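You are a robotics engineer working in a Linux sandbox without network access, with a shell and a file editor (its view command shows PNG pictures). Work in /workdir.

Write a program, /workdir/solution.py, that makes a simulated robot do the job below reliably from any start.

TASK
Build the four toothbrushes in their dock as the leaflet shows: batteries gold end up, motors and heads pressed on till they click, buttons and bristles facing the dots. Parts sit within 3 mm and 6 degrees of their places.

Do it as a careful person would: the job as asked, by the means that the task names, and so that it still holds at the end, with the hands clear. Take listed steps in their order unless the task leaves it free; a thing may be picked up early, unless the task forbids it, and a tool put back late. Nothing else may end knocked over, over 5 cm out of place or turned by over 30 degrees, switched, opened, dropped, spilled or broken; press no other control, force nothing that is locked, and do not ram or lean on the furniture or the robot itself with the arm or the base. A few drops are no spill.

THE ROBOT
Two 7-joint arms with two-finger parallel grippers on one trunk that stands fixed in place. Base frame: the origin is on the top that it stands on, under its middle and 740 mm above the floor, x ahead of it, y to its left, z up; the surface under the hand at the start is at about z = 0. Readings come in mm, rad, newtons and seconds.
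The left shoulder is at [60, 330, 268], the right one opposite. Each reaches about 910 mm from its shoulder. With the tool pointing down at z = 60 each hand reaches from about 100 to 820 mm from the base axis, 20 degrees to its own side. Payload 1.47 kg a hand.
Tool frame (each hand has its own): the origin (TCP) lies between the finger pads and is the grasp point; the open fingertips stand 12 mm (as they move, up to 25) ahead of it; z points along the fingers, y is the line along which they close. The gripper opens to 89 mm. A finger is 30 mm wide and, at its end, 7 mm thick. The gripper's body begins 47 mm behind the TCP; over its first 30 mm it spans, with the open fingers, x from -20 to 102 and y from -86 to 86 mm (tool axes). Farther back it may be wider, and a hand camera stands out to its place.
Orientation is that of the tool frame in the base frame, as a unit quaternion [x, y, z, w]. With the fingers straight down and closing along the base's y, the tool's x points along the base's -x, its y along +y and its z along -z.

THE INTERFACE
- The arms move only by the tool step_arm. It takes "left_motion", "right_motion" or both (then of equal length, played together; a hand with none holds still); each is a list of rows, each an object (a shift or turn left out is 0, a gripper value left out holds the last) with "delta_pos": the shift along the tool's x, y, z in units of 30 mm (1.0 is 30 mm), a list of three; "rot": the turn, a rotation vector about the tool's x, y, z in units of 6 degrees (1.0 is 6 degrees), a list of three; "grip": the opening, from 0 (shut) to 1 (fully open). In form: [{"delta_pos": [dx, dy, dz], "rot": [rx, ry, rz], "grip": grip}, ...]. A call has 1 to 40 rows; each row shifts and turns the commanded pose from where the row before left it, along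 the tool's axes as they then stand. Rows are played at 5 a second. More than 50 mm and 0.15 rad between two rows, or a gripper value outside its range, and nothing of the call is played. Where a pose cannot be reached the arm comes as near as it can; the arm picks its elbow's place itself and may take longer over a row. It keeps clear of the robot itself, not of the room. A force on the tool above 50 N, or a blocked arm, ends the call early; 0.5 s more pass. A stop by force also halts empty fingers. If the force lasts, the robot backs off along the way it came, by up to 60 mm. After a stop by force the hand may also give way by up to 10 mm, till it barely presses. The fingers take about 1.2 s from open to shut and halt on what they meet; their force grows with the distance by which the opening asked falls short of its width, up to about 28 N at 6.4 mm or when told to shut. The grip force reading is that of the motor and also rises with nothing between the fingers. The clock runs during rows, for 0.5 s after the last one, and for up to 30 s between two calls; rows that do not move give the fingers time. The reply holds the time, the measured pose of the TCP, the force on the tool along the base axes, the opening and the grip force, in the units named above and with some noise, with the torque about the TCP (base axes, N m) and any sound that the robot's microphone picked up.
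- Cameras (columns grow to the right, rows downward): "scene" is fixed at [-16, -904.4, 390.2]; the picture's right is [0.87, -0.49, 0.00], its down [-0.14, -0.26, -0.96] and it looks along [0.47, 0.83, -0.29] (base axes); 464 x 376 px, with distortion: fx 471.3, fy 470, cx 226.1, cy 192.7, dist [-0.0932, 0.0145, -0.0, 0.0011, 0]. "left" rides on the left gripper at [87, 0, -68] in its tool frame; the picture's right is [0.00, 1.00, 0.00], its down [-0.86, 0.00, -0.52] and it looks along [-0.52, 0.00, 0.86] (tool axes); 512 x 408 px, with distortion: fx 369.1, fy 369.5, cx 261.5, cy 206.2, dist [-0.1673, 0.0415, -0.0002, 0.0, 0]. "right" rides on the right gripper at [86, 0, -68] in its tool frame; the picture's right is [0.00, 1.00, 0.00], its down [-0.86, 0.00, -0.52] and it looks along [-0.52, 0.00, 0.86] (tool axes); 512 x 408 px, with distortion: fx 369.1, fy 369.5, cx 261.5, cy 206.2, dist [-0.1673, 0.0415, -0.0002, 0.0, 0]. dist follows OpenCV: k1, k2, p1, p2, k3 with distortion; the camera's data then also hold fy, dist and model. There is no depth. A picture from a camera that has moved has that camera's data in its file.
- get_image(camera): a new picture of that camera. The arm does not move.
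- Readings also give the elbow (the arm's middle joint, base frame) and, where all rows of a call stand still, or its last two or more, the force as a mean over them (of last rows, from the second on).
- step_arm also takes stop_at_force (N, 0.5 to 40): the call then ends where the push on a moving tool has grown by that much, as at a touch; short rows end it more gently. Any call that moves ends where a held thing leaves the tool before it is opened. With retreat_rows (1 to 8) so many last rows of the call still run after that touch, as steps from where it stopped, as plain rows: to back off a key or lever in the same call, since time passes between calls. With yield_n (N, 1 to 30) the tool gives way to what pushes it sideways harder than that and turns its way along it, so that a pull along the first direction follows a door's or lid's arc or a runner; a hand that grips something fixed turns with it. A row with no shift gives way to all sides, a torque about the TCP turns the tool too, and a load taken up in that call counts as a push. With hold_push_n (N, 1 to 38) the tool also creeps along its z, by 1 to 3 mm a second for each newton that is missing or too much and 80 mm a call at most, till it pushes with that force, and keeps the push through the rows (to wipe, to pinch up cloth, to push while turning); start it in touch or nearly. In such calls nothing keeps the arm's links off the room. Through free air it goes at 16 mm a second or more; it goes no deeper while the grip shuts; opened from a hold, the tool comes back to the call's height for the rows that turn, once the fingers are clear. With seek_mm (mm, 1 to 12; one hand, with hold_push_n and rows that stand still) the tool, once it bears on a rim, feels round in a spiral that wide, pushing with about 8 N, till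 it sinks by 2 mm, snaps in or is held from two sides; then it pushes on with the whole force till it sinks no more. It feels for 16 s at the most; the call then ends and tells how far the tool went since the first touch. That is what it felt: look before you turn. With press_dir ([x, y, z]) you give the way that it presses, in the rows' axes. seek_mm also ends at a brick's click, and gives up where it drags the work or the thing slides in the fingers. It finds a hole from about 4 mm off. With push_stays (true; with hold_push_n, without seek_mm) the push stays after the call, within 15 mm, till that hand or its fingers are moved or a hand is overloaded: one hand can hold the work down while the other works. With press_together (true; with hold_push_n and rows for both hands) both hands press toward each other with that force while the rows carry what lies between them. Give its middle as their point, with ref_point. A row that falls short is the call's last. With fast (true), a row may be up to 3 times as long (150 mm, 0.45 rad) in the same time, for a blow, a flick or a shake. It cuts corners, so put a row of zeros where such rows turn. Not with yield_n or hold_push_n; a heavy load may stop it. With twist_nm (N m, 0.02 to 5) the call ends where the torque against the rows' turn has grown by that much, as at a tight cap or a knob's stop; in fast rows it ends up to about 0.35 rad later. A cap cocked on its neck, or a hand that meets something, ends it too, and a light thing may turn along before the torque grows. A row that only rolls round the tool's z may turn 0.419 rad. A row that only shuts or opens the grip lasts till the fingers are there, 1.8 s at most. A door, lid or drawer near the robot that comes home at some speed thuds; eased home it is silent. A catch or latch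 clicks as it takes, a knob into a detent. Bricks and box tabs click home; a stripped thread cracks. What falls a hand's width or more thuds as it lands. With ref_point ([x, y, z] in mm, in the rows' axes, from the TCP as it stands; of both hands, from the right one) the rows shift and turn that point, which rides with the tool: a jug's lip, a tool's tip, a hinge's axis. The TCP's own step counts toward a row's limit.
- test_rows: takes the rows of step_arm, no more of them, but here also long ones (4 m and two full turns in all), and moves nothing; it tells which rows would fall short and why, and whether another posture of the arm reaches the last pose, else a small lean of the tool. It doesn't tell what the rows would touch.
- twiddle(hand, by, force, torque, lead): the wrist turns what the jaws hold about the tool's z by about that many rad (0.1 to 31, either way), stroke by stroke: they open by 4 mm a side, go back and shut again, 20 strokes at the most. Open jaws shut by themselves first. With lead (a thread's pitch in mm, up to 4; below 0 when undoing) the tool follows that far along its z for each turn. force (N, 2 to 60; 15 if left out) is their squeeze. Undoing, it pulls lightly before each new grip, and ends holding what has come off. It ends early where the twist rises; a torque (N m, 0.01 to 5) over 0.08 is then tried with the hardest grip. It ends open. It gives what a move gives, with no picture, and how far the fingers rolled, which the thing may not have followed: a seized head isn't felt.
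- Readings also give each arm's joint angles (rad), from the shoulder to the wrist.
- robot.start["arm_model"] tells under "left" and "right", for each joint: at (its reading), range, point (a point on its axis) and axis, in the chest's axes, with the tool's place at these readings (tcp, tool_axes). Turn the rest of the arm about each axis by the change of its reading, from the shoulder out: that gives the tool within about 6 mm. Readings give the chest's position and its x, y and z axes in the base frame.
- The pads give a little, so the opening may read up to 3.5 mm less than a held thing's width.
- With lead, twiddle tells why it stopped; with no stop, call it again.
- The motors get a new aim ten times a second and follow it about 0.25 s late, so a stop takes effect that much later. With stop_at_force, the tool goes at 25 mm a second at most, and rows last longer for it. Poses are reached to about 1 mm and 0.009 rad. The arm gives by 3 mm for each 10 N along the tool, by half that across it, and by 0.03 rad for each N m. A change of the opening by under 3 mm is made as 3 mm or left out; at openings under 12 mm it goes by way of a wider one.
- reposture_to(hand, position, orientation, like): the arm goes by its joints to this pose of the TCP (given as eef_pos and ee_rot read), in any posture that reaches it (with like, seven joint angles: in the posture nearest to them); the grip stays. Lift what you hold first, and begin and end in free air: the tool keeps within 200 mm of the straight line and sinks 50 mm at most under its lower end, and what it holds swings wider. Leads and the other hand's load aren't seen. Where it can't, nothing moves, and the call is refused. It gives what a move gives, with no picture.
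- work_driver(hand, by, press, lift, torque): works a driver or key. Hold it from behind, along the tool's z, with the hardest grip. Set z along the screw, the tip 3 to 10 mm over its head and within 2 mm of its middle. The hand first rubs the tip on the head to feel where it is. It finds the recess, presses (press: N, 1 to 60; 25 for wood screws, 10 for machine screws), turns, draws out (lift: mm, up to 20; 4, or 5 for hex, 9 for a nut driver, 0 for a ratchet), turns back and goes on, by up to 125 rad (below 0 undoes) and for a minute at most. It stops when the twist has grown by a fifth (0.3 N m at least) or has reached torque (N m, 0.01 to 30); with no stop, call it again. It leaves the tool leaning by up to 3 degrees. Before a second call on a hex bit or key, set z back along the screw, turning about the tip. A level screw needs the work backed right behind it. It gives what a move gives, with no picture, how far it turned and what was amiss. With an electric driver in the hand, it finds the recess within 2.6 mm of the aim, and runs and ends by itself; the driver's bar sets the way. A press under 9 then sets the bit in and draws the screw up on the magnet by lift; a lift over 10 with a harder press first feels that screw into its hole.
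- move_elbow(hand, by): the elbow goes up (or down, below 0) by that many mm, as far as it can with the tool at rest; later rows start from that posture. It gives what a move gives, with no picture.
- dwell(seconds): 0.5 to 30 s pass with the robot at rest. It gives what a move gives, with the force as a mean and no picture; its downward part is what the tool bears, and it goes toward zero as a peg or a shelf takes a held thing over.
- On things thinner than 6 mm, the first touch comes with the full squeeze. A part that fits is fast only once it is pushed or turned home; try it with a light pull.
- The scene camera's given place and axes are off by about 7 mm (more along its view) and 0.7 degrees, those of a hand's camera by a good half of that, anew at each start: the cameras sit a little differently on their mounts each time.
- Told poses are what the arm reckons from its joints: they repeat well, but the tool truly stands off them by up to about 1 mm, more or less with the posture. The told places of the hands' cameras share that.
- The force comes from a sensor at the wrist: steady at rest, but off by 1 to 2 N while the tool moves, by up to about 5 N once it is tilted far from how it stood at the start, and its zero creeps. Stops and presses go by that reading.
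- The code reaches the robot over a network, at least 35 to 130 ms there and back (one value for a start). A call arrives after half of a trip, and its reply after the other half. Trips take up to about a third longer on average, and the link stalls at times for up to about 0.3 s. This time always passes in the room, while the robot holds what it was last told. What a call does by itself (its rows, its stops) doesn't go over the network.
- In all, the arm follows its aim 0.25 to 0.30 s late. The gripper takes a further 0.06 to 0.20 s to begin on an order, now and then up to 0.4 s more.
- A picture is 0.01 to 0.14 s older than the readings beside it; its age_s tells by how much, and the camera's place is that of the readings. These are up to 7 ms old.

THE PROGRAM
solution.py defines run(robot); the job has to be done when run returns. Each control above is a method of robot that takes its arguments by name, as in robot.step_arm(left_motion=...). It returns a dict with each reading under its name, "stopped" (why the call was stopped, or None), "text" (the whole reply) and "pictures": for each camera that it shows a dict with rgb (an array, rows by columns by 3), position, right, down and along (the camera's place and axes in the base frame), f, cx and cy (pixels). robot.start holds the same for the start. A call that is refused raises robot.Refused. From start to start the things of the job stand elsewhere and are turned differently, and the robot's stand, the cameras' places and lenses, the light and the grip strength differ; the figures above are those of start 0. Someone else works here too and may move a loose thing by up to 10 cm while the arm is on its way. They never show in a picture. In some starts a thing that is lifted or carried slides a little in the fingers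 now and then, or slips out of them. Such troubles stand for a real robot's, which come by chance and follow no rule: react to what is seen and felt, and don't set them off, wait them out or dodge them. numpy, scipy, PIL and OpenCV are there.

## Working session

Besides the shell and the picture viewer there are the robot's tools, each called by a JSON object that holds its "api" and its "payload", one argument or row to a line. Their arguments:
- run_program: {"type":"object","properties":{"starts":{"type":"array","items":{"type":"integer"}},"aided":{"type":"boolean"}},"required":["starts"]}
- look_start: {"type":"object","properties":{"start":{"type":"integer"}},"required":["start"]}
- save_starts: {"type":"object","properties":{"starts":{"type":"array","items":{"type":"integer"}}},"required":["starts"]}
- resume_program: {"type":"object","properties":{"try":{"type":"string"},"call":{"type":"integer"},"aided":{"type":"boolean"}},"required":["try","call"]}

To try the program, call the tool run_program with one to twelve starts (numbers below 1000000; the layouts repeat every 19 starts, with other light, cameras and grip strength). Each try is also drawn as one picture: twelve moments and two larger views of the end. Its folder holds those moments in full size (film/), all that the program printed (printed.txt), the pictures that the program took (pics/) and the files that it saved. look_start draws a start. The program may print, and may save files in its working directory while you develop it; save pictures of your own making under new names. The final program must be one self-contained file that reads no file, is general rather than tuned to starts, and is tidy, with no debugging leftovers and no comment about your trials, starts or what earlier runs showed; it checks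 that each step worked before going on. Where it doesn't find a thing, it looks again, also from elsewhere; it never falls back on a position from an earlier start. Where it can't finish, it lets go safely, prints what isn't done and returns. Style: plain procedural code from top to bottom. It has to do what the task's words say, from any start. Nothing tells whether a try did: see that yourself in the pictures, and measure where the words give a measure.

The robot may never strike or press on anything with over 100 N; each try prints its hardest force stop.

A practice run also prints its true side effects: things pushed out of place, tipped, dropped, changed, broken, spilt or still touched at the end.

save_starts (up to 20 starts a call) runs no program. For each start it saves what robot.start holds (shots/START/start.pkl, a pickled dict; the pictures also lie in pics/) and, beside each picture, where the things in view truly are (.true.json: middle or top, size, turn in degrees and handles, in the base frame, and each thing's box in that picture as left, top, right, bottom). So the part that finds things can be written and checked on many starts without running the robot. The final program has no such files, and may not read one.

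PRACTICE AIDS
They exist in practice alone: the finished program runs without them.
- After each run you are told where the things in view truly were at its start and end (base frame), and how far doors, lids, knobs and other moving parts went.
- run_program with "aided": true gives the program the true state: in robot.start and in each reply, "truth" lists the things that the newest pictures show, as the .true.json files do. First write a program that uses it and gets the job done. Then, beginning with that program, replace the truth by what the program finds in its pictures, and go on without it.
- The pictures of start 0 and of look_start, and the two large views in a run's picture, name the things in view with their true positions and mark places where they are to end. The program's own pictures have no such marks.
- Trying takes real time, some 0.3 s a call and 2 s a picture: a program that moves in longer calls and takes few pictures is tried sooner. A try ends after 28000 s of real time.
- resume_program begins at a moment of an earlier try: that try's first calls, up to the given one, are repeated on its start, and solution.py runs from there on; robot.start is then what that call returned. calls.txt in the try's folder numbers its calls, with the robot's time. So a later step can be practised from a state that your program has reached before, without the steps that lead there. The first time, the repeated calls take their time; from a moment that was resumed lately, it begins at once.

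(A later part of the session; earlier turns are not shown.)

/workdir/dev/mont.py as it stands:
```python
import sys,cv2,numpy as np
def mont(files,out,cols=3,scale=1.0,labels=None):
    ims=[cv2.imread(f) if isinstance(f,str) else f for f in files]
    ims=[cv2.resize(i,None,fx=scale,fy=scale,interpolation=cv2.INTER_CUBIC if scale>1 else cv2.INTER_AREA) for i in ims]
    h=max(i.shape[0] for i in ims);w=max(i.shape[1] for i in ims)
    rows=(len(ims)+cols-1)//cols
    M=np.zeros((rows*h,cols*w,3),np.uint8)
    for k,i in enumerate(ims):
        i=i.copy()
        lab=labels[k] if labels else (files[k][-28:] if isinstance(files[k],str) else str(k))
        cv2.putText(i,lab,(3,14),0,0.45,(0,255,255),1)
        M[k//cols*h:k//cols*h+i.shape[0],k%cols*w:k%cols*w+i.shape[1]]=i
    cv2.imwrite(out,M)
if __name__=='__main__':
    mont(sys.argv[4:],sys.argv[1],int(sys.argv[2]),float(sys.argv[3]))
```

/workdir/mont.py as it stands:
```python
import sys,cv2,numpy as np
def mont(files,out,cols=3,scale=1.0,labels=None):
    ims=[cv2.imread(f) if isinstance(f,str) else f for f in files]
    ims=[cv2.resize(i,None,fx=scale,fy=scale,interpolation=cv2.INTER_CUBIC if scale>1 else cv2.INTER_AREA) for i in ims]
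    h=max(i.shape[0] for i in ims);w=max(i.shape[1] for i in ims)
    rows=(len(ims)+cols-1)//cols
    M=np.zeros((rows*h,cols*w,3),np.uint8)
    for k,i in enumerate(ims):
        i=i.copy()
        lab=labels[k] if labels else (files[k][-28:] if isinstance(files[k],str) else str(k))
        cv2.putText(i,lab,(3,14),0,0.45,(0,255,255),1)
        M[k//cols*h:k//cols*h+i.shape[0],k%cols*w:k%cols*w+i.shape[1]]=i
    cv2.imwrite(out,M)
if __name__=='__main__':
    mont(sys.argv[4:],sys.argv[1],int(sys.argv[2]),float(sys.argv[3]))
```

```bash
cd /workdir && cat src/40_arm.py src/50_look.py
```

```text
# ---------------------------------------------------------------- what is in the way

def surface(p, R, bands):
    """Points on these bands, about 3 mm apart."""
    points = []
    for band in bands:
        rim = band.radius * circle(max(6, round(2 * band.radius)))
        for z in np.linspace(band.low, band.high, round((band.high - band.low) / 3) + 2):
            points.append(rim + [*band.shift, z])
        points += [rim[::2] / 2 + [*band.shift, z] for z in (band.low, band.high)]
    return np.concatenate(points) @ R.T + p


def top_edges(frame, xs, ys):
    along_x, along_y = grid(np.arange(*xs, 3), ys, [0]), grid(xs, np.arange(*ys, 3), [0])
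    return np.r_[along_x.reshape(-1, 3), along_y.reshape(-1, 3)] @ frame[1].T + frame[0]


def arm_balls(hand, q):
    """Balls (x, y, z, radius) that fill the forearm and the wrist, for each posture."""
    p, R, joints, _ = forward(hand, q)
    centres = [joints[:, 3] + (joints[:, 4] - joints[:, 3]) * share for share in np.linspace(0, 1, 8)]
    centres += [p - R[:, :, 2] * back for back in (175, 210, 245, 270)]
    return np.concatenate([np.stack(centres, 1), np.full((len(q), len(centres), 1), 48)], 2)


def obstacles(hand, spot=None, but=None):
    """Balls on all that the hand must not touch; they lie closer together round the spot."""
    points = [surface(part['p'], part['R'], SHAPES[part['kind']]) for part in others(but)]
    points += [top_edges(S['dock'], (-50, 34), (-125, 125)), top_edges(S['board'], (-155, 155), (-420, 420))]
    points += [surface(*S['board'], FIXTURES), surface(0, np.eye(3), FLANGES)]
    sheet = grid([0], np.arange(-LEAFLET_WIDTH / 2 - 6, LEAFLET_WIDTH / 2 + 7, 3), np.arange(0, LEAFLET_HEIGHT + 6, 3))
    sheet[..., 0] = LEAFLET_LEAN * sheet[..., 2] - 2
    points += [sheet.reshape(-1, 3) @ S['leaflet'][1].T + S['leaflet'][0]]
    points += [np.c_[cloth, np.full(len(cloth), z)] for cloth in S['cloths'] for z in (5, 20, 35, 50)]
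    points = np.concatenate(points)
    keep = np.arange(len(points)) % 7 == 0
    if spot is not None:
        keep |= np.linalg.norm(points - spot, axis=1) < 70
    balls = [np.c_[points[keep], np.zeros(keep.sum())], arm_balls(OTHER[hand], joint_angles(OTHER[hand])[None])[0]]
    balls += [[[*post.shift, z, post.radius] for z in np.arange(0, post.high, 15)] for post in POSTS]
    return np.concatenate(balls)


def gripper_boxes(opening):
    """The gripper as boxes in the tool's frame: lower corners, upper corners and the room that each wants."""
    half, tip = opening / 2, fingertip(opening)
    fingers = [((-15, half, tip - 40), (15, half + 7, tip), 0), ((-9, half, tip - 42), (9, half + 13, tip - 10), 0),
               ((-12, half, tip - 60), (12, half + 30, tip - 38), 1), ((-10, 0, -90), (10, 52 + 0.4 * opening, -35), 2)]
    boxes = fingers + [((a[0], -b[1], a[2]), (b[0], -a[1], b[2]), room) for a, b, room in fingers]
    boxes += [((-22, -51, -80), (34, 51, -47), 2), ((-38, -51, -160), (38, 51, -80), 3),
              ((-58, -18, -122), (-35, 18, -83), 3), ((35, -18, -110), (111, 18, -64), 5)]
    return [np.array(column, float) for column in zip(*boxes)]


def gripper_gap(p, R, boxes, balls):
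    """The least distance between the gripper and the balls, up to 30 mm."""
    local = (balls[:, :3] - p) @ R
    near = (np.abs(local - [26, 0, -67]) < balls[:, 3:] + [115, 120, 123]).all(1)
    local = local[near, None]
    distance = np.linalg.norm(np.maximum(np.maximum(boxes[0] - local, local - boxes[1]), 0), axis=2)
    return (distance - balls[near, 3:] - boxes[2]).min(initial=30)


def ground_gap(p, R, boxes):
    """The gripper's least height over table, board and dock, for each of these points."""
    corners = np.array([[np.where(upper, high, low) for upper in itertools.product((0, 1), repeat=3)]
                        for low, high in zip(*boxes[:2])]).reshape(-1, 3)
    X = p[:, None] + corners @ R.T
    return (X[..., 2] - ground(X) - np.repeat(boxes[2], 8)).min(1)


def ball_gap(these, those):
    return (cdist(these[:, :3], those[:, :3]) - these[:, 3:] - those[:, 3]).min()


# ---------------------------------------------------------------- moving the arms

def call(control, **arguments):
    """Runs one of the robot's controls, keeps its readings and counts the clicks that were heard."""
    S['last'] = getattr(S['robot'], control)(**arguments)
    S['clicks'] += 'snap' in S['last']['text']
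    return S['last']


def pose(hand):
    return np.array(S['last'][hand + '_eef_pos']), Rotation.from_quat(S['last'][hand + '_ee_rot']).as_matrix()


def joint_angles(hand):
    return np.array(S['last'][hand + '_joint angles'])


def opening_of(hand):
    return S['last'][hand + '_opening']


def forward(hand, q):
    """For each posture: the tool's pose, and a point and the axis of each joint."""
    model = S['model'][hand]
    R, shift = np.tile(np.eye(3), (len(q), 1, 1)), np.tile(S['chest'], (len(q), 1))
    points, axes = [], []
    for j, (point, axis) in enumerate(zip(model['point'], model['axis'])):
        points.append(R @ point + shift)
        axes.append(R @ axis)
        R = R @ turn(axis, q[:, j] - model['at'][j])
        shift = points[-1] - R @ point
    return R @ model['tcp'] + shift, R @ np.transpose(model['tool_axes']), np.stack(points, 1), np.stack(axes, 1)


def solve(hand, q, p, R, free=1, rounds=12):
    """Moves each posture's free joints till the tool has this pose; gives them and their room to the joints' limits."""
    for _ in range(rounds):
        tool_p, tool_R, points, axes = forward(hand, q)
        error = np.c_[(p - tool_p) / 300, Rotation.from_matrix(R @ tool_R.transpose(0, 2, 1)).as_rotvec()]
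        J = np.concatenate([np.cross(axes, tool_p[:, None] - points) / 300, axes], 2).transpose(0, 2, 1) * free
        step = (J.transpose(0, 2, 1) @ np.linalg.solve(J @ J.transpose(0, 2, 1) + np.eye(6) / 1000, error[..., None]))[..., 0]
        q = q + step / np.maximum(1, 2 * np.abs(step).max(1, keepdims=True))
    low, high = np.transpose(S['model'][hand]['range'])
    q = (q - (low + high) / 2 + np.pi) % (2 * np.pi) - np.pi + (low + high) / 2
    return q, np.where(np.linalg.norm(error, axis=1) < 0.002, np.minimum(q - low, high - q).min(1), -1)


def posture(hand, p, R, balls, rise=0):
    """A good posture for the pose raised by 'rise', from which the tool can go down to it; or None."""
    model = S['model'][hand]
    wrist = p - 250 * R[:, 2] - model['point'][0] - S['chest']
    bearing = np.radians(heading(wrist)) * model['axis'][0][2]
    q = np.array([[bearing - 0.7 * swivel, -0.2, swivel, 2.1, *bend, 0] for swivel in np.arange(-1.5, 1.6, 0.5)
                  for bend in ((0, 1), (1.5, 1), (-1.5, 1), (0, -1))])
    _, tool_R, _, axes = forward(hand, q)
    q[:, 6] = np.arctan2((np.cross(tool_R[:, :, 0], R[:, 0]) * axes[:, 6]).sum(1), tool_R[:, :, 0] @ R[:, 0])
    lower, room = solve(hand, q, p, R, np.arange(7) != 2, 22)
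    upper, upper_room = solve(hand, lower, p + rise * UP, R, 1, 6)
    room = np.minimum.reduce([room, upper_room, 2 - np.abs(lower[:, 4]), np.abs(lower[:, 5])])
    cost = np.abs(lower[:, 2]) + 0.3 * np.abs(lower[:, 4]) + 5 * np.maximum(0.4 - room, 0)
    for i in np.argsort(cost):
        if room[i] > 0.08 and ball_gap(arm_balls(hand, np.array([lower[i], upper[i]])).reshape(-1, 4), balls) > 10:
            return upper[i]
    return None


def rows_to(hand, p, R, mm):
    start_p, start_R = pose(hand)
    spin = Rotation.from_matrix(start_R.T @ R).as_rotvec()
    count = int(max(np.linalg.norm(p - start_p) / mm, np.linalg.norm(spin) / 0.14)) + 1
    return [{'delta_pos': ((p - start_p) @ start_R @ turn(spin, np.linalg.norm(spin) * i / count) / count / 30).tolist(),
             'rot': (np.degrees(spin) / count / 6).tolist()} for i in range(count)]


def move(hand, p, R=None, mm=30, **options):
    """Moves the tool in a straight line, so many mm a row; tells whether something stopped it."""
    rows = rows_to(hand, p, pose(hand)[1] if R is None else R, mm)
    for i in range(0, len(rows), 40):
        if call('step_arm', **{hand + '_motion': rows[i:i + 40]}, **options)['stopped']:
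            return True
    return False


def lift(hand, mm):
    return move(hand, pose(hand)[0] + mm * UP)


def settle(hand, p, R):
    """Brings the tool as near to a pose as the joints' friction allows."""
    move(hand, p, R, 5, stop_at_force=6)
    for _ in range(4):
        error = p - pose(hand)[0]
        if np.linalg.norm(error[:2]) < 0.3 or np.linalg.norm(error) > 3:
            break
        move(hand, pose(hand)[0] + 0.6 * error)


def set_opening(hand, mm):
    if abs(opening_of(hand) - mm) > 1.5:
        call('step_arm', **{hand + '_motion': [{'grip': min(mm / 89, 1)}]})


def path_is_clear(hand, path, balls):
    boxes = gripper_boxes(opening_of(hand))
    p, R, _, _ = forward(hand, path)
    bodies = arm_balls(hand, path)
    for i in range(len(path)):
        gap = min(gripper_gap(p[i], R[i], boxes, balls), ground_gap(p[i:i + 1] - CLUTTER * UP, R[i], boxes)[0] + BOARD_TOP)
        if S['held']:
            load = S['held']['grasp']['in_hand']
            centres = (load[0] + np.linspace(0, 76, 7)[:, None] * load[1][:, 2]) @ R[i].T + p[i]
            gap = min(gap, ball_gap(np.c_[centres, np.full(7, 12)], balls), centres[:, 2].min() - CLUTTER)
        if gap < 18 or ball_gap(bodies[i], balls) < 8:
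            return False
    return True


def swing(hand, q):
    """Goes to a posture by the joints, in stretches short enough to keep to the path that was checked."""
    start = joint_angles(hand)
    count = int(np.abs(q - start)[:6].max() / 0.9) + 1
    for goal in np.linspace(start, q, count + 1)[1:]:
        p, R, _, _ = forward(hand, goal[None])
        call('reposture_to', hand=hand, position=p[0].tolist(), like=goal.tolist(),
             orientation=Rotation.from_matrix(R[0]).as_quat().tolist())
        if S['last']['stopped']:
            check_hold(hand)
            raise Trouble(f'the {hand} arm was stopped on its way')


def travel(hand, p, R, q):
    """Goes up, across and down to a pose with posture q, as low as is safe; tells whether it got there."""
    balls = obstacles(hand)
    for level in range(100, 451, 35):
        start_p, start_R = pose(hand)
        rise, fall = max(level - start_p[2], 0), max(level - p[2], 0)
        (first,), _ = solve(hand, joint_angles(hand)[None], start_p + rise * UP, start_R)
        (last,), room = solve(hand, q[None], p + fall * UP, R)
        if room[0] > 0.03 and path_is_clear(hand, np.linspace(first, last, int(np.abs(last - first).max() * 8) + 8), balls):
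            if rise:
                lift(hand, rise)
            try:
                swing(hand, last)
            except S['robot'].Refused:
                continue
            check_hold(hand)
            if fall:
                move(hand, p, R, 20, stop_at_force=6)
            return np.linalg.norm(pose(hand)[0] - p) < 8
    return False


def park(hand):
    side = SIDE[hand]
    p, R = np.array([300., 430 * side, 380]), about_z(30 * side) @ DOWN
    if np.linalg.norm(pose(hand)[0] - p) > 10 and not travel(hand, p, R, posture(hand, p, R, obstacles(hand))):
        raise Trouble(f'the {hand} arm finds no way back')


def reach(hand, p, R, rise=0):
    """Takes the tool to 'rise' above a pose, if it can go on from there to the pose; tells whether it did."""
    park(OTHER[hand])
    q = posture(hand, p, R, obstacles(hand), rise)
    if q is None or not travel(hand, p + rise * UP, R, q):
        return False
    return not rise or 'every row is in reach' in S['robot'].test_rows(**{hand + '_motion': rows_to(hand, p, R, 30)})['text']


def check_hold(hand):
    """Notices when the held part has left the fingers."""
    part = S['held']
    if part and opening_of(hand) < part['grasp']['width'] - 4:
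        part['state'], S['held'] = 'lost', None
        raise Trouble(f'the {name(part)} slipped out of the fingers')


# ---------------------------------------------------------------- looking

def picture(hand):
    call('dwell', seconds=0.5)
    return make_view(S['robot'].get_image(camera=hand)['pictures'][hand], hand, pose(hand), opening_of(hand))


def look_from(hand, eye, target, yaw):
    """A picture with the camera at 'eye' and the target clear of the fingers, or None if the hand can't go there."""
    along = unit(target - eye)
    across = unit(np.cross(along, np.cross(about_z(yaw)[:, 1], along)))
    R = np.stack([np.cross(across, along), across, along], 1) @ about_y(21)
    p = eye - R @ [87, 0, -68]
    boxes = gripper_boxes(89)
    if gripper_gap(p, R, boxes, obstacles(hand)) < 22 or ground_gap(p[None], R, boxes)[0] < 60 or not reach(hand, p, R):
        return None
    set_opening(hand, 89)
    return picture(hand)


def look_round(hand, target, bearings, distance=200, tilt=33):
    """Pictures of a point from about these sides, as far as the hand can get there."""
    views = []
    for bearing in bearings:
        for farther, aside, twist in itertools.product((0, 40, 90), (0, 30, -30), (0, 50, -50)):
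            eye = target + (distance + farther) * about_z(bearing + aside) @ about_y(tilt) @ UP
            view = look_from(hand, eye, target, bearing + aside + twist + 180)
            if view:
                views.append(view)
                break
    return views


def survey_views(hand):
    """Pictures of this hand's half of the table, from slightly other places each time."""
    views = []
    for y, eye_x, target_x in ((80, -30, -120), (80, 20, 150), (260, 20, 150), (260, -30, -120), (440, -30, -120), (440, 20, 150)):
        station = S['board'][0] + [-32, SIDE[hand] * y, 0] + RANDOM.uniform(-25, 25, 3) * [1, 1, 0]
        yaw = SIDE[hand] * np.clip((SIDE[hand] * station[1] - 180) * 0.12, 0, 45)
        views.append(look_from(hand, station + [eye_x, 0, 400], station + [target_x, 0, 0], yaw))
    return [view for view in views if view]


def find_dock(hand, centre, span):
    """Looks for the dock from high above, round this point."""
    for dx, dy in ((0, 0), (-70, 0), (0, 130), (0, -130), (70, 0)):
        view = look_from(hand, centre + [dx - 40, dy, 420], centre + [dx, dy, 0], 0)
        if view:
            score, dock = match_dock(view, centre + [dx, dy, 0], span, range(-36, 37, 4), [0], 3)
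            if score > (0.4 if others() else 0.6):
                shift_dock(*dock)
                return view
    raise Trouble('the dock was not found')


def check_dock(hand):
    """Makes sure that the dock is where it is thought to be."""
    for _ in range(3):
        views = look_round(hand, S['dock'][0], (180,), 270, 25)
        if views and fit_dock(views):
            return
        find_dock(hand, S['dock'][0], 120)
    raise Trouble('the dock does not show clearly')


def get_bearings():
    """Finds the dock, sets both cameras right by it, and then finds everything else."""
    find_dock('right', S['dock'][0], 170)
    views = []
    for hand in ('left', 'right'):
        side = SIDE[hand]
        S['board'] = (S['dock'][0] + S['dock'][1] @ [32, 0, BOARD_TOP - DOCK_TOP], S['dock'][1])
        close = []
        for higher in (0, 40, 80):
            for x, y, yaw in ((-130, 0, 0), (0, 60, 10), (0, 110, 90), (40, 0, 180), (0, -90, 235)):
                eye = S['dock'][0] + [x, side * y, 225 + higher]
                close.append(look_from(hand, eye, S['dock'][0], side * yaw))
            close.append(look_from(hand, S['dock'][0] + [-30, side * 60, 330], S['dock'][0] + [-60, side * 110, 0], 0))
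            close = [view for view in close if view]
            if calibrate(hand, close):
                break
        else:
            raise Trouble(f'the {hand} camera does not show the dock well enough')
        wide = survey_views(hand)
        balance(hand, close + wide)
        views += close + wide
    S['board'] = (S['dock'][0] + S['dock'][1] @ [32, 0, BOARD_TOP - DOCK_TOP], S['dock'][1])
    S['leaflet'], S['cloths'] = find_leaflet(views), find_cloths(views)
    for hole, colour in enumerate(read_dots(views)):
        for kind, paint in zip(SHAPES, (colour, 'gold', colour, RING_FOR[colour], colour)):
            S['parts'].append({'kind': kind, 'colour': paint, 'hole': hole, 'state': 'lost'})
    find_parts(views, S['parts'])


def survey():
    """Looks over the whole table again for all parts that are not yet in the dock."""
    views = survey_views('left') + survey_views('right')
    check_dock('right')
    S['cloths'] = find_cloths(views)
    find_parts(views, [part for part in S['parts'] if part['state'] != 'docked'])
    S['decoys'] = []


def nearer_hand(X):
    return 'left' if X[1] > 0 else 'right'


def inspect(part):
    """Takes a close look at a loose part and its neighbours; searches for it if it is not where it was."""
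    for _ in range(5):
        if part['state'] == 'lost':
            survey()
        if part['state'] == 'lost':
            continue
        spot = middle(part)
        bearings = heading(part['R'][:, 2]) + np.array([0, 180, 90]) if abs(part['R'][2, 2]) < 0.95 else (180, 60, -60)
        views = look_round(nearer_hand(spot), spot, bearings)
        found = search(part, views, spot, (30, 30)) if len(views) > 1 else {'score': 0}
        if found['score'] > CLEAR:
            part.update(found)
            refine(part, views)
            if part['kind'] == 'handle':
                other_way = dict(part)
                turn_over(other_way)
                if bore_shows(part, views, others(part)) < bore_shows(other_way, views, others(part)):
                    turn_over(part)
            for other in others(part):
                if other['state'] == 'loose' and np.linalg.norm(middle(other) - spot) < 110:
                    found = search(other, views, middle(other), (20, 20))
                    if found['score'] > CLEAR:
                        other.update(found)
            return
        found = search(part, views, spot, (140, 140)) if views else found
        if found['score'] > CLEAR:
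            part.update(found)
        else:
            part['state'] = 'lost'
            S['decoys'].append(spot)
    raise Trouble(f'the {name(part)} was not found')
```

```bash
cd /workdir && cat src/60_plan.py src/70_steps.py src/90_run.py
```

```text
# ---------------------------------------------------------------- choosing grips and places

def grip_lines(part):
    """The lines along which the pads can bear on a part: start, direction, the tool's headings, measures, cost."""
    kind, p, R = part['kind'], part['p'], part['R']
    if abs(R[2, 2]) > 0.99:
        yaws = heading(R[:, 0]) + np.array([0, 180]) if kind == 'head' else np.arange(0, 360, 15)
        return [(p, R[:, 2], yaws, GRIPS[kind], 0)]
    yaws = heading(R[:, 2]) + np.array([0, 180])
    if kind == 'head' and abs(R[2, 0]) < 0.6:
        return [(p + 4.5 * R[:, 0], R[:, 2], yaws, GRIPS[kind]._replace(width=14), 0)]
    lines = [(p, R[:, 2], yaws, GRIPS[kind], 0)]
    if kind != 'head' and abs(R[2, 2]) < (0.3 if kind == 'ring' else 0.12):
        length, radius = SHAPES[kind][-1].high, SHAPES[kind][0].radius
        by_ends = Grip(length, radius - 5, radius + (10 if kind == 'ring' else 5), 0, 99)
        lines.append((p + R[:, 2] * length / 2 - radius * UP, UP, yaws + 90, by_ends, 0 if kind == 'ring' else 4))
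    return lines


def pad_places(start, direction, grip, R, direct):
    """Points for a tool with this orientation at which the pads bear well on the line, and what each costs."""
    axis, tip = direction @ R, fingertip(grip.width)
    offsets = grid(np.arange(-24, 24.1, 2), [0], tip - np.arange(-14, 38, 1)).reshape(-1, 3)
    foot = offsets - axis * (grip.low + grip.high) / 2
    along = np.arange(0.5, grip.high)
    X = foot[:, None] + along[:, None] * axis
    covered = (np.abs(X[..., 0]) < 15) & (X[..., 2] < tip) & (X[..., 2] > tip - 40)
    bearing = covered & (along > grip.low)
    contact = bearing.sum(1)
    under = ((grid([-15, 15], [0], [tip, tip - 40]).reshape(4, 3) - foot[:, None]) @ axis).min(1)
    off_centre = np.abs((X[..., 0] * bearing).sum(1)) / np.maximum(contact, 1)
    cost = 0.25 * np.maximum(min(20, grip.high - grip.low) - contact, 0) + 0.12 * off_centre
    ok = contact >= min(8, (grip.high - grip.low) / 2)
    if grip is GRIPS['motor']:
        cost += 2.5 * (covered & (np.abs(along - BUTTON) < 4)).any(1)
    if grip.least == 99 and grip.width > 10:
        ok &= (contact >= grip.high - grip.low - 1) & (off_centre < 11)
    if direct:
        ok &= under >= grip.least
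        cost += 0.08 * np.abs(under - grip.best)
    else:
        cost += 0.03 * np.abs(X[:, len(along) // 2, 0]) + 0.03 * np.abs(X[:, len(along) // 2, 2] - tip + 10)
    return -foot[ok] @ R.T + start, cost[ok]


def lean_to_stand(in_hand):
    """How far the tool leans when the held part stands upright."""
    return np.degrees(np.arccos(np.clip(-in_hand[1][2, 2], -1, 1)))


def grasps(part, balls, direct):
    """Ways to grip a part that touch nothing else, the best first; if 'direct', only those fit for its place."""
    found = []
    for start, direction, yaws, grip, extra in grip_lines(part):
        pitches = np.arange(-60, 61, 15) if len(yaws) > 2 else np.arange(-60, 61, 7.5)
        for yaw, pitch in itertools.product(yaws, pitches):
            R = about_z(yaw) @ about_y(pitch) @ DOWN
            lean = lean_to_stand((None, R.T @ part['R']))
            if direct and lean > {'head': 4, 'ring': 25}.get(part['kind'], 61):
                continue
            points, costs = pad_places(start, direction, grip, R, direct)
            costs = costs + extra + (pitch / 30) ** 2 + direct * (lean / 30) ** 2 + abs(wrap(yaw)) / 400
            choices = []
            for play in (min(16, 89 - grip.width), 9):
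                boxes = gripper_boxes(grip.width + play)
                free = np.flatnonzero(ground_gap(points, R, boxes) > 1.2)
                free = free[np.argsort(costs[free])]
                for i in np.r_[free[:2], free[2:300:12]].astype(int):
                    cost = costs[i] + (play == 9) * 0.7
                    if choices and cost > min(choices)[0]:
                        break
                    gap = gripper_gap(points[i], R, boxes, balls)
                    if gap > 1.8:
                        choices.append((cost + 0.5 * max(8 - gap, 0), i, play))
            if choices:
                cost, i, play = min(choices)
                found.append({'cost': cost, 'p': points[i], 'R': R, 'width': grip.width, 'opening': grip.width + play,
                              'in_hand': ((part['p'] - points[i]) @ R, R.T @ part['R'])})
    return sorted(found, key=lambda grasp: grasp['cost'])


def levelled(up):
    """The tool's orientation, at heading 0, at which this direction of the tool's frame points up."""
    return DOWN @ Rotation.align_vectors([-UP], [up])[0].as_matrix()


def lowest_height(part, grasp):
    """How far down the held part's lower end can go in its place before the fingers meet something."""
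    place, tip = PLACES[part['kind']], fingertip(grasp['width'])
    under = ((grid([-15, 15], [0], [tip]).reshape(2, 3) - grasp['in_hand'][0]) @ grasp['in_hand'][1][:, 2]).min()
    return max(place.seat, place.shoulder + (0.3 if part['kind'] == 'ring' else 2) - under)


def dock_poses(hand, part, grasp, balls):
    """Poses of the tool that hold the part in its place and can be reached, the best first."""
    foot, turned = grasp['in_hand']
    level, front = levelled(turned[:, 2]), heading(-S['dock'][1][:, 0])
    yaws = [front - heading(level @ turned[:, 0])] if part['kind'] == 'head' else front + np.arange(0, 360, 15)
    boxes, choices = gripper_boxes(grasp['width'] + 10), []
    for yaw in yaws:
        R = about_z(yaw) @ level
        p = place_of(part, lowest_height(part, grasp)) - R @ foot
        gap = gripper_gap(p + 6 * UP, R, boxes, balls)
        if gap > 2 and ground_gap(p[None], R, boxes)[0] > 0:
            choices.append((abs(wrap(yaw)) / 60 + 0.5 * max(6 - gap, 0), p, R))
    for _, p, R in sorted(choices, key=lambda choice: choice[0]):
        if posture(hand, p, R, balls, 60) is not None:
            yield p, R


def free_spots(hand, balls):
    """Level spots on this hand's side with room all round, the best first."""
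    spots = plan_grid(S['board'][0] + [-60, 0, 0], (220, 480), 0, 20).reshape(-1, 3)
    spots[:, 2] = ground(spots)
    spots = spots[(spots[:, 2] < DOCK_TOP) & (spots[:, 1] * SIDE[hand] > -120) & may_hold_part(spots[None])[0]]
    room = (cdist(spots[:, :2], balls[:, :2]) - balls[:, 3])[:, balls[:, 2] < 200].min(1)
    cost = -np.minimum(room, 70) + np.linalg.norm(spots - [380, 150 * SIDE[hand], 0], axis=1) / 20
    chosen = []
    for i in np.argsort(cost):
        if len(chosen) < 4 and room[i] > 25 and all(np.linalg.norm(spots[i] - spot) > 70 for spot in chosen):
            chosen.append(spots[i])
    return chosen


def rest_poses(hand, part, grasp, balls):
    """Poses of the tool for setting the held part down in the open: standing if the grip allows it, else lying."""
    kind, (foot, turned) = part['kind'], grasp['in_hand']
    axis, lean = turned[:, 2], lean_to_stand(grasp['in_hand'])
    if kind == 'ring':
        axis, lean = (axis, lean) if lean < 90 else (-axis, 180 - lean)
        up = turn(np.cross(-UP, axis + [1e-6, 0, 0]), np.radians(min(lean, 38))) @ -UP
    else:
        up = axis if lean < 61 else unit(axis * axis[2] - UP + [1e-6, 0, 0])
    if up[2] > -0.48:
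        return
    rise = abs(axis @ up)
    height = rise * BODY[kind] / 2 + np.sqrt(max(1 - rise ** 2, 0)) * SHAPES[kind][0].radius
    boxes = gripper_boxes(grasp['width'] + 10)
    for spot, yaw in itertools.product(free_spots(hand, balls), (0, 180, 90, -90, 45, -45, 135, -135)):
        R = about_z(yaw) @ levelled(up)
        p = spot + height * UP - R @ (foot + turned[:, 2] * BODY[kind] / 2)
        drop = max(1 - ground_gap(p[None], R, boxes)[0], 0)
        p = p + drop * UP
        body = surface(p + R @ foot, R @ turned, SHAPES[kind])[::9]
        if (drop < (12 if kind == 'ring' else 2 if rise > 0.9 else 6) and gripper_gap(p, R, boxes, balls) > 6
                and ball_gap(np.c_[body, np.zeros(len(body))], balls) > 15 and posture(hand, p, R, balls, 50) is not None):
            yield p, R


def ways_to_take(part):
    """Hand and grip for a part: first those that can put it in its place, then those that can set it down better."""
    first = nearer_hand(middle(part))
    for direct, hand in itertools.product((True, False), (first, OTHER[first])):
        if hand != first and abs(middle(part)[1]) > 200:
            continue
        park(OTHER[hand])
        balls = obstacles(hand, middle(part))
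        around = obstacles(hand, place_of(part, PLACES[part['kind']].rim), part)
        ways = grasps(part, balls, direct)
        if direct:
            ways = [grasp for grasp in ways if grasp['cost'] < 10.5]
        else:
            ways.sort(key=lambda grasp: lean_to_stand(grasp['in_hand']) > 61 and part['kind'] != 'ring')
        for grasp in ways[:40]:
            if posture(hand, grasp['p'], grasp['R'], balls, HOVER) is None:
                continue
            if next((dock_poses if direct else rest_poses)(hand, part, grasp, around), None):
                yield hand, grasp, direct


def suits_next_grip(part, p, R):
    """Whether the part, set down from this pose of the tool, could then be gripped for its place."""
    foot, turned = part['grasp']['in_hand']
    rested = {**part, 'p': p + R @ foot, 'R': R @ turned}
    if part['kind'] == 'ring' or rested['R'][2, 2] > 0.9:
        return True
    balls = obstacles(part['hand'], middle(rested))
    return any(posture(part['hand'], grasp['p'], grasp['R'], balls, HOVER) is not None
               for grasp in grasps(rested, balls, True) if grasp['cost'] < 8)


# ---------------------------------------------------------------- handling the parts

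def close_on(hand, width):
    """Shuts the fingers and tells whether they hold something that wide."""
    call('step_arm', **{hand + '_motion': [{'grip': 0}]})
    return -3.5 < opening_of(hand) - width < 2.5


def let_go(hand, part, state):
    """Opens the fingers a little, notes where the part is left, and lifts the hand clear of it."""
    p, R = pose(hand)
    foot, turned = part['grasp']['in_hand']
    part.update(p=p + R @ foot, R=R @ turned, state=state)
    S['held'] = None
    set_opening(hand, part['grasp']['width'] + 10)
    move(hand, p + 45 * UP, mm=10)


def pick(part):
    """Takes a part; gives the hand, and whether the grip is fit for putting the part in its place."""
    for hand, grasp, direct in itertools.islice(ways_to_take(part), 8):
        set_opening(hand, grasp['opening'])
        if reach(hand, grasp['p'], grasp['R'], HOVER):
            break
    else:
        raise Trouble(f'there is no way to grip the {name(part)}')

    views = [picture(hand)]
    before = dict(part)
    refine(part, views, 1)
    if shows(part, views) < min(FAINT, 0.5 * part['score']):
        raise Trouble(f'the {name(part)} is not where it was')
    swivel = about_z(wrap(heading(part['R'][:, 2]) - heading(before['R'][:, 2])) * (abs(part['R'][2, 2]) < 0.9))
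    p, R = middle(part) + swivel @ (grasp['p'] - middle(before)), swivel @ grasp['R']
    p[2] = grasp['p'][2]

    settle(hand, p + 25 * UP, R)
    move(hand, p, R, 3, stop_at_force=5)
    if pose(hand)[0][2] > p[2] + 2.5 or not close_on(hand, grasp['width']):
        set_opening(hand, grasp['opening'])
        lift(hand, HOVER)
        raise Trouble(f'the fingers missed the {name(part)}')

    foot, turned = grasp['in_hand']
    if part['kind'] == 'head':
        front = turned[:, 0] @ np.array([[0, 1, 0], np.cross([0, 1, 0], turned[:, 2])]).T
        turned = turned @ about_z(np.round(heading(front) / 90) * 90 - heading(front)).T
    grasp['in_hand'] = (foot + (p - pose(hand)[0])[2] * R[2], turned)
    part.update(state='held', grasp=grasp, hand=hand)
    S['held'] = part
    move(hand, p + HOVER * UP, mm=12)
    check_hold(hand)
    return hand, direct


def set_down(hand, part):
    """Sets the held part down in the open, from where it can be taken with a better grip."""
    fit_held(part, picture(hand))
    for p, R in itertools.islice(rest_poses(hand, part, part['grasp'], obstacles(hand)), 12):
        if suits_next_grip(part, p, R) and reach(hand, p, R, HOVER):
            move(hand, p, R, 3, stop_at_force=4)
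            check_hold(hand)
            return let_go(hand, part, 'loose')
    raise Trouble(f'there is no room to set the {name(part)} down')


def line_up(hand, part, target, height):
    """Looks at the held part and its target, and brings the part's lower end upright to this height over it."""
    view = picture(hand)
    check_hold(hand)
    if fit_held(part, view) < FAINT:
        raise Trouble(f'the {name(part)} sits badly in the fingers')
    if height > PLACES[part['kind']].top + 8:
        if not fit_dock([view]):
            S['dock_in_doubt'] = True
        target = place_of(part, 0)
    target = fit_target(part, view, target)
    foot, turned = part['grasp']['in_hand']
    R = Rotation.align_vectors([UP], [part['R'][:, 2]])[0].as_matrix() @ view['tool'][1]
    if part['kind'] == 'head':
        R = about_z(heading(-S['dock'][1][:, 0]) - heading(R @ turned[:, 0])) @ R
    settle(hand, target + height * UP - R @ foot, R)
    return target, R


def insert(hand, part):
    """Carries the held part to its place and lowers it in, feeling round for the opening if it meets the rim."""
    place, grasp = PLACES[part['kind']], part['grasp']
    around = obstacles(hand, place_of(part, place.rim))
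    for p, R in itertools.islice(dock_poses(hand, part, grasp, around), 6):
        if reach(hand, p, R, place.top + 30 - lowest_height(part, grasp)):
            break
    else:
        raise Trouble(f'the {name(part)} cannot be brought to its place')

    target, R = line_up(hand, part, None, place.top + 9)
    target, R = line_up(hand, part, target, place.rim + 3)
    foot, goal = R @ grasp['in_hand'][0], lowest_height(part, grasp)
    if goal > place.rim - 5:
        raise Trouble(f'the {name(part)} has slid too far in the fingers')
    for offset in np.r_[[[0, 0, 0]], 0.8 * circle(5), 1.6 * circle(8)]:
        if offset.any():
            lift(hand, 3)
            settle(hand, target + offset + (place.rim + 2) * UP - foot, R)
        move(hand, pose(hand)[0] * [1, 1, 0] + (goal - foot[2] - 0.5) * UP, mm=1.5, stop_at_force=4)
        check_hold(hand)
        if pose(hand)[0][2] + foot[2] < place.rim - 4:
            return
    lift(hand, place.top + 25 - place.rim)
    raise Trouble(f'the {name(part)} would not go in')


def press_home(hand, seat):
    """Presses down till a click is heard; 'seat' is the tool's height when the held part is home."""
    clicks = S['clicks']
    for force in (17, 23, 30):
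        move(hand, pose(hand)[0] * [1, 1, 0] + (seat - 2 - 0.3 * force) * UP, mm=1, stop_at_force=force)
        if S['clicks'] > clicks:
            return True
    return False


def turn_hand(hand, degrees):
    """Turns the upright tool on the spot."""
    rows = int(abs(degrees) / 15) + 1
    call('step_arm', **{hand + '_motion': [{'rot': [0, 0, float(-degrees / rows / 6)]}] * rows})


def click_motor(hand, motor):
    """Turns the motor on its handle till the button faces the dot, and presses it home."""
    front, opening = heading(-S['dock'][1][:, 0]), 35
    p, R = motor['p'] + (30 + fingertip(25)) * UP, about_z(front + 180) @ DOWN
    set_opening(hand, opening)
    if not reach(hand, p, R, HOVER):
        raise Trouble(f'the {name(motor)} cannot be reached in the dock')
    settle(hand, p + 20 * UP, R)
    for _ in range(10):
        settle(hand, p, R)
        bearing = button_bearing(motor, picture(hand))
        error = 115 * SIDE[hand] if bearing is None else wrap(front - bearing)
        ahead = error * (error * SIDE[hand] < 0 and abs(error) > 8)
        if ahead:
            turn_hand(hand, -ahead)
        if not close_on(hand, 25):
            break
        if abs(error) <= 8:
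            bearing = button_bearing(motor, picture(hand))
            turn_hand(hand, error if bearing is None else wrap(front - bearing))
            motor['clicked'] = motor.get('clicked') or press_home(hand, p[2])
            bearing = button_bearing(motor, picture(hand))
            if motor['clicked'] and bearing is not None and abs(wrap(front - bearing)) < 2:
                set_opening(hand, opening)
                return lift(hand, HOVER)
        else:
            turn_hand(hand, error)
        set_opening(hand, opening)
        if abs(error) > 8 and not ahead:
            turn_hand(hand, -error)
    set_opening(hand, opening)
    lift(hand, HOVER)
    raise Trouble(f'the {name(motor)} would not click on with its button to the dot')


def check_seated(hand, part):
    """Looks whether a part that was let go sits in its place."""
    views = [picture(hand)]
    seat = PLACES[part['kind']].seat
    part.update(p=place_of(part, seat), R=S['dock'][1] @ about_z(180))
    mask = open_to_view(views[0], [other for other in others() if other['hole'] != part['hole']])
    bands = [band._replace(low=max(band.low, PLACES[part['kind']].shoulder - seat), ends=(False, band.ends[1]))
             for band in SHAPES[part['kind']] if band.high + seat > PLACES[part['kind']].shoulder]
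    p, _, agreed = fit_edges(bands, part['p'], part['R'], views, [mask], np.eye(3), (0.6, 0.6, 3, 0, 0, 0), (8, 4, 2))
    S['note']('seated', name(part), (p - part['p']).round(1), round(agreed, 2), round(shows(part, views), 2))
    part['p'] = p * [1, 1, 0] + seat * UP


def install(part):
    """Brings one part from wherever it lies into its place."""
    for _ in range(4):
        inspect(part)
        hand, direct = pick(part)
        if direct:
            break
        set_down(hand, part)
    else:
        raise Trouble(f'the {name(part)} could not be set down for a better grip')
    insert(hand, part)
    if part['kind'] == 'head':
        foot = pose(hand)[1] @ part['grasp']['in_hand'][0]
        part['clicked'] = press_home(hand, PLACES['head'].seat - foot[2])
    let_go(hand, part, 'docked')
    check_seated(hand, part)
    if part['kind'] == 'motor':
        click_motor(hand, part)


# ---------------------------------------------------------------- the job

def run(robot):
    S.update(robot=robot, last=robot.start, model=robot.start['arm_model'], chest=np.array(robot.start['chest position']),
             mount={hand: np.zeros(6) for hand in SIDE}, white={}, parts=[], cloths=[], decoys=[], held=None, clicks=0)
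    # Till they are found, the hands keep clear of these as if they stood in the middle of the work space.
    S.update(dock=(np.array([310., 0, DOCK_TOP]), np.eye(3)), board=(np.array([340., 0, BOARD_TOP]), np.eye(3)),
             leaflet=(np.array([490., 0, 0]), np.eye(3)))
    get_bearings()
    for kind in SHAPES:
        waiting = [part for part in S['parts'] if part['kind'] == kind]
        for _ in range(12):
            if waiting:
                part = waiting.pop(0)
                try:
                    install(part)
                except Trouble as trouble:
                    print(trouble)
                    if S['held']:
                        set_down(part['hand'], part)
                    if part['state'] != 'docked':
                        waiting.append(part)
    for hand in SIDE:
        park(hand)
```

```bash
cd /workdir && cat dev/trace.py dev/h1.py dev/h2.py dev/q1.py; ls runs
```

```text
# ---- development tracing
import sys,pickle,time,traceback
np.set_printoptions(precision=1,suppress=True,linewidth=200)
_LOG=open('log.txt','w');_N={'call':0,'pic':0,'depth':0}
def note(*a):
    print(f"[{_N['call']}|{_N['pic']}] "+' '*_N['depth']+' '.join(str(x) for x in a),file=_LOG,flush=True)
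S['note']=note
def _short(x):
    if isinstance(x,dict):return name(x) if 'kind' in x else 'view' if 'lab' in x else ('score %.2f'%x['score']+(' p%s tilt %.0f'%(x['p'],tilt_of(x)) if 'p' in x else '')) if 'score' in x else 'dict'
    if isinstance(x,(list,tuple)):return '('+','.join(_short(y) for y in x[:4])+')'
    if isinstance(x,np.ndarray):return 'R(yaw %.1f pitch %.1f)'%(wrap(heading(x[:,1])-90),np.degrees(np.arcsin(np.clip(x[2,0],-1,1)))) if x.shape==(3,3) else str(x) if x.size<8 else 'arr'
    if isinstance(x,float):return '%.2f'%x
    return str(x)
def _wrap(n,before=False,extra=None):
    f=globals()[n]
    def g(*a,**k):
        if before:note('>',n,*map(_short,a))
        _N['depth']+=1
        try:r=f(*a,**k)
        except Trouble as t:
            note('TROUBLE',n,t);raise
        finally:_N['depth']-=1
        if not before:note(n,*map(_short,a),'->',_short(r),extra(*a) if extra else '')
        return r
    globals()[n]=g
class _Robot:
    def __init__(s,r):s.r=r;s.start=r.start;s.Refused=r.Refused
    def __getattr__(s,n):
        def g(**k):
            _N['call']+=1
            try:r=getattr(s.r,n)(**k)
            except s.Refused as e:note('REFUSED',n,str(e)[:200]);raise
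            if n=='get_image':
                _N['pic']+=1;h=k['camera']
                keepS={a:b for a,b in S.items() if a not in('robot','last','note')}
                pickle.dump({'pic':r['pictures'][h],'truth':r.get('truth'),'last':{a:b for a,b in S['last'].items() if a not in('pictures','truth','arm_model')},'hand':h,'S':keepS,'call':_N['call']},open(f"{_N['pic']:03d}.pkl",'wb'))
            elif n=='test_rows':
                if 'every row' not in r['text']:note('TEST',r['text'][:250])
            elif r['stopped'] or 'heard' in r['text']:
                h=k.get('hand') or ('left' if 'left_motion' in k else 'right')
                note('  stop' if r['stopped'] else '  sound',r[h+'_eef_pos'],r[h+'_force'],'' if 'as was asked' in str(r['stopped']) else r['stopped'],[l for l in r['text'].split('\n') if 'heard' in l])
            return r
        return g
def _inh(p,*a):
    f,t=p['grasp']['in_hand'];return 'in_hand %s axis %s'%(f,np.round(t[:,2]*57.3,1))
for _n in('install','survey','inspect','insert','set_down','click_motor','get_bearings','check_dock'):_wrap(_n,True)
for _n in('fit_target','button_bearing','press_home','fit_dock','shows','bore_shows'):_wrap(_n)
_wrap('calibrate',extra=lambda h,v:'%s %s %.1f'%(S['mount'][h],S['dock'][0],heading(S['dock'][1][:,0])))
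_wrap('fit_held',extra=_inh)
_wrap('refine',extra=lambda p,*a:'score %.2f mid %s tilt %.0f head %.0f'%(p['score'],middle(p),tilt_of(p),heading(p['R'][:,2 if tilt_of(p)%180>1 else 0])))
_wrap('pick',extra=lambda p:_inh(p)+' cost %.1f %s op %.1f'%(p['grasp']['cost'],_short(p['grasp']['R']),opening_of(p['hand'])))
_wrap('find_parts',extra=lambda v,P:' '.join('%s:%s'%(q['kind'][:2],'--' if q['state']=='lost' else '%d'%(100*q['score'])) for q in P))
_wrap('let_go',extra=lambda h,p,s:'%s tilt %.1f'%(p['p'],tilt_of(p)))
_run=run
def run(robot):
    t0=time.time();c0=time.process_time()
    try:_run(_Robot(robot))
    except Exception:
        note('CRASH',traceback.format_exc());print('CRASH',traceback.format_exc()[-300:])
    note('END real %.0f cpu %.0f sim %.0f'%(time.time()-t0,time.process_time()-c0,S['last']['t']))
import glob,sys,pickle,time
for f in sorted(glob.glob('/workdir/src/[1-8]*.py')):exec(compile(open(f).read(),f,'exec'))
np.set_printoptions(precision=2,suppress=True,linewidth=170)
sys.path.insert(0,'/workdir/dev')
from mont import mont
TR=pickle.load(open('/workdir/dev/truth.pkl','rb'))
def dockof(s):
    hd=[t for t in TR[s%19] if t['name']=='pink brush head'][0]['centre'];return np.array([hd[0]-30,hd[1]+190,48.])
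def load(f):
    d=pickle.load(open(f,'rb'));l=d['last'];h=d['hand']
    v=make_view(d['pic'],h,(np.array(l[h+'_eef_pos']),Rotation.from_quat(l[h+'_ee_rot']).as_matrix()),l[h+'_opening']);v['f']=f;v['truth']=d.get('truth')
    return v
def bgr(v): return (v['rgb'][:,:,::-1]*255).astype(np.uint8).copy()
def draw(im,v,part,col=(0,255,0),k=1):
    for b in SHAPES[part['kind']]:
        pts=outline(b,part['p'][None],part['R'][None],v['p'],12)[0][0]
        for u in project(v,pts):cv2.circle(im,(int((u[0]+.5)*k),int((u[1]+.5)*k)),0 if k==1 else 1,col,-1)
def setup(s):
    FIX=pickle.load(open('/workdir/dev/fix.pkl','rb'))
    S.update(mount=FIX[s],white={},dock=(dockof(s),np.eye(3)),board=(dockof(s)+[32,0,-36],np.eye(3)),cloths=[],decoys=[],held=None,parts=[])
    V=[load(f) for f in sorted(glob.glob(f'/workdir/runs/00[78]_start{s}/*_[ds]*.pkl'))]
    for h in('left','right'):balance(h,[v for v in V if v['hand']==h])
    return V
exec(open('/workdir/dev/h1.py').read())
def get(run,n):
    """restores S as it was at picture n of a run and gives the view"""
    d=pickle.load(open(f'/workdir/runs/{run}/{n:03d}.pkl','rb'));S.update(d['S']);l=S['last']=d['last'];h=d['hand']
    v=make_view(d['pic'],h,(np.array(l[h+'_eef_pos']),Rotation.from_quat(l[h+'_ee_rot']).as_matrix()),l[h+'_opening']);v['truth']=d.get('truth');v['n']=n;v['call']=d['call']
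    return v
def heldpose(v):
    q=S['held'];f,t=q['grasp']['in_hand'];return {**q,'p':v['tool'][0]+v['tool'][1]@f,'R':v['tool'][1]@t}
def gam(im,g=0.7):return (255*(im/255.)**g).astype(np.uint8)
exec(open('/workdir/dev/h2.py').read())
ims=[];L=[]
for n in map(int,sys.argv[2:]):
    v=get(sys.argv[1],n);im=bgr(v)
    if S['held']:draw(im,v,heldpose(v))
    ims.append(im[60:,130:390]);L.append(str(n))
mont(ims,'v/a.png',7,1.1,L)
002_start1
003_start0
004_start0
005_start0
006_start1
006_start5
007_start19
007_start20
007_start21
007_start22
007_start23
007_start24
007_start25
007_start26
007_start27
007_start28
008_start29
008_start30
008_start31
008_start32
008_start33
008_start34
008_start35
008_start36
008_start37
009_start0
010_start0
011_start0
012_start0
013_start0
```

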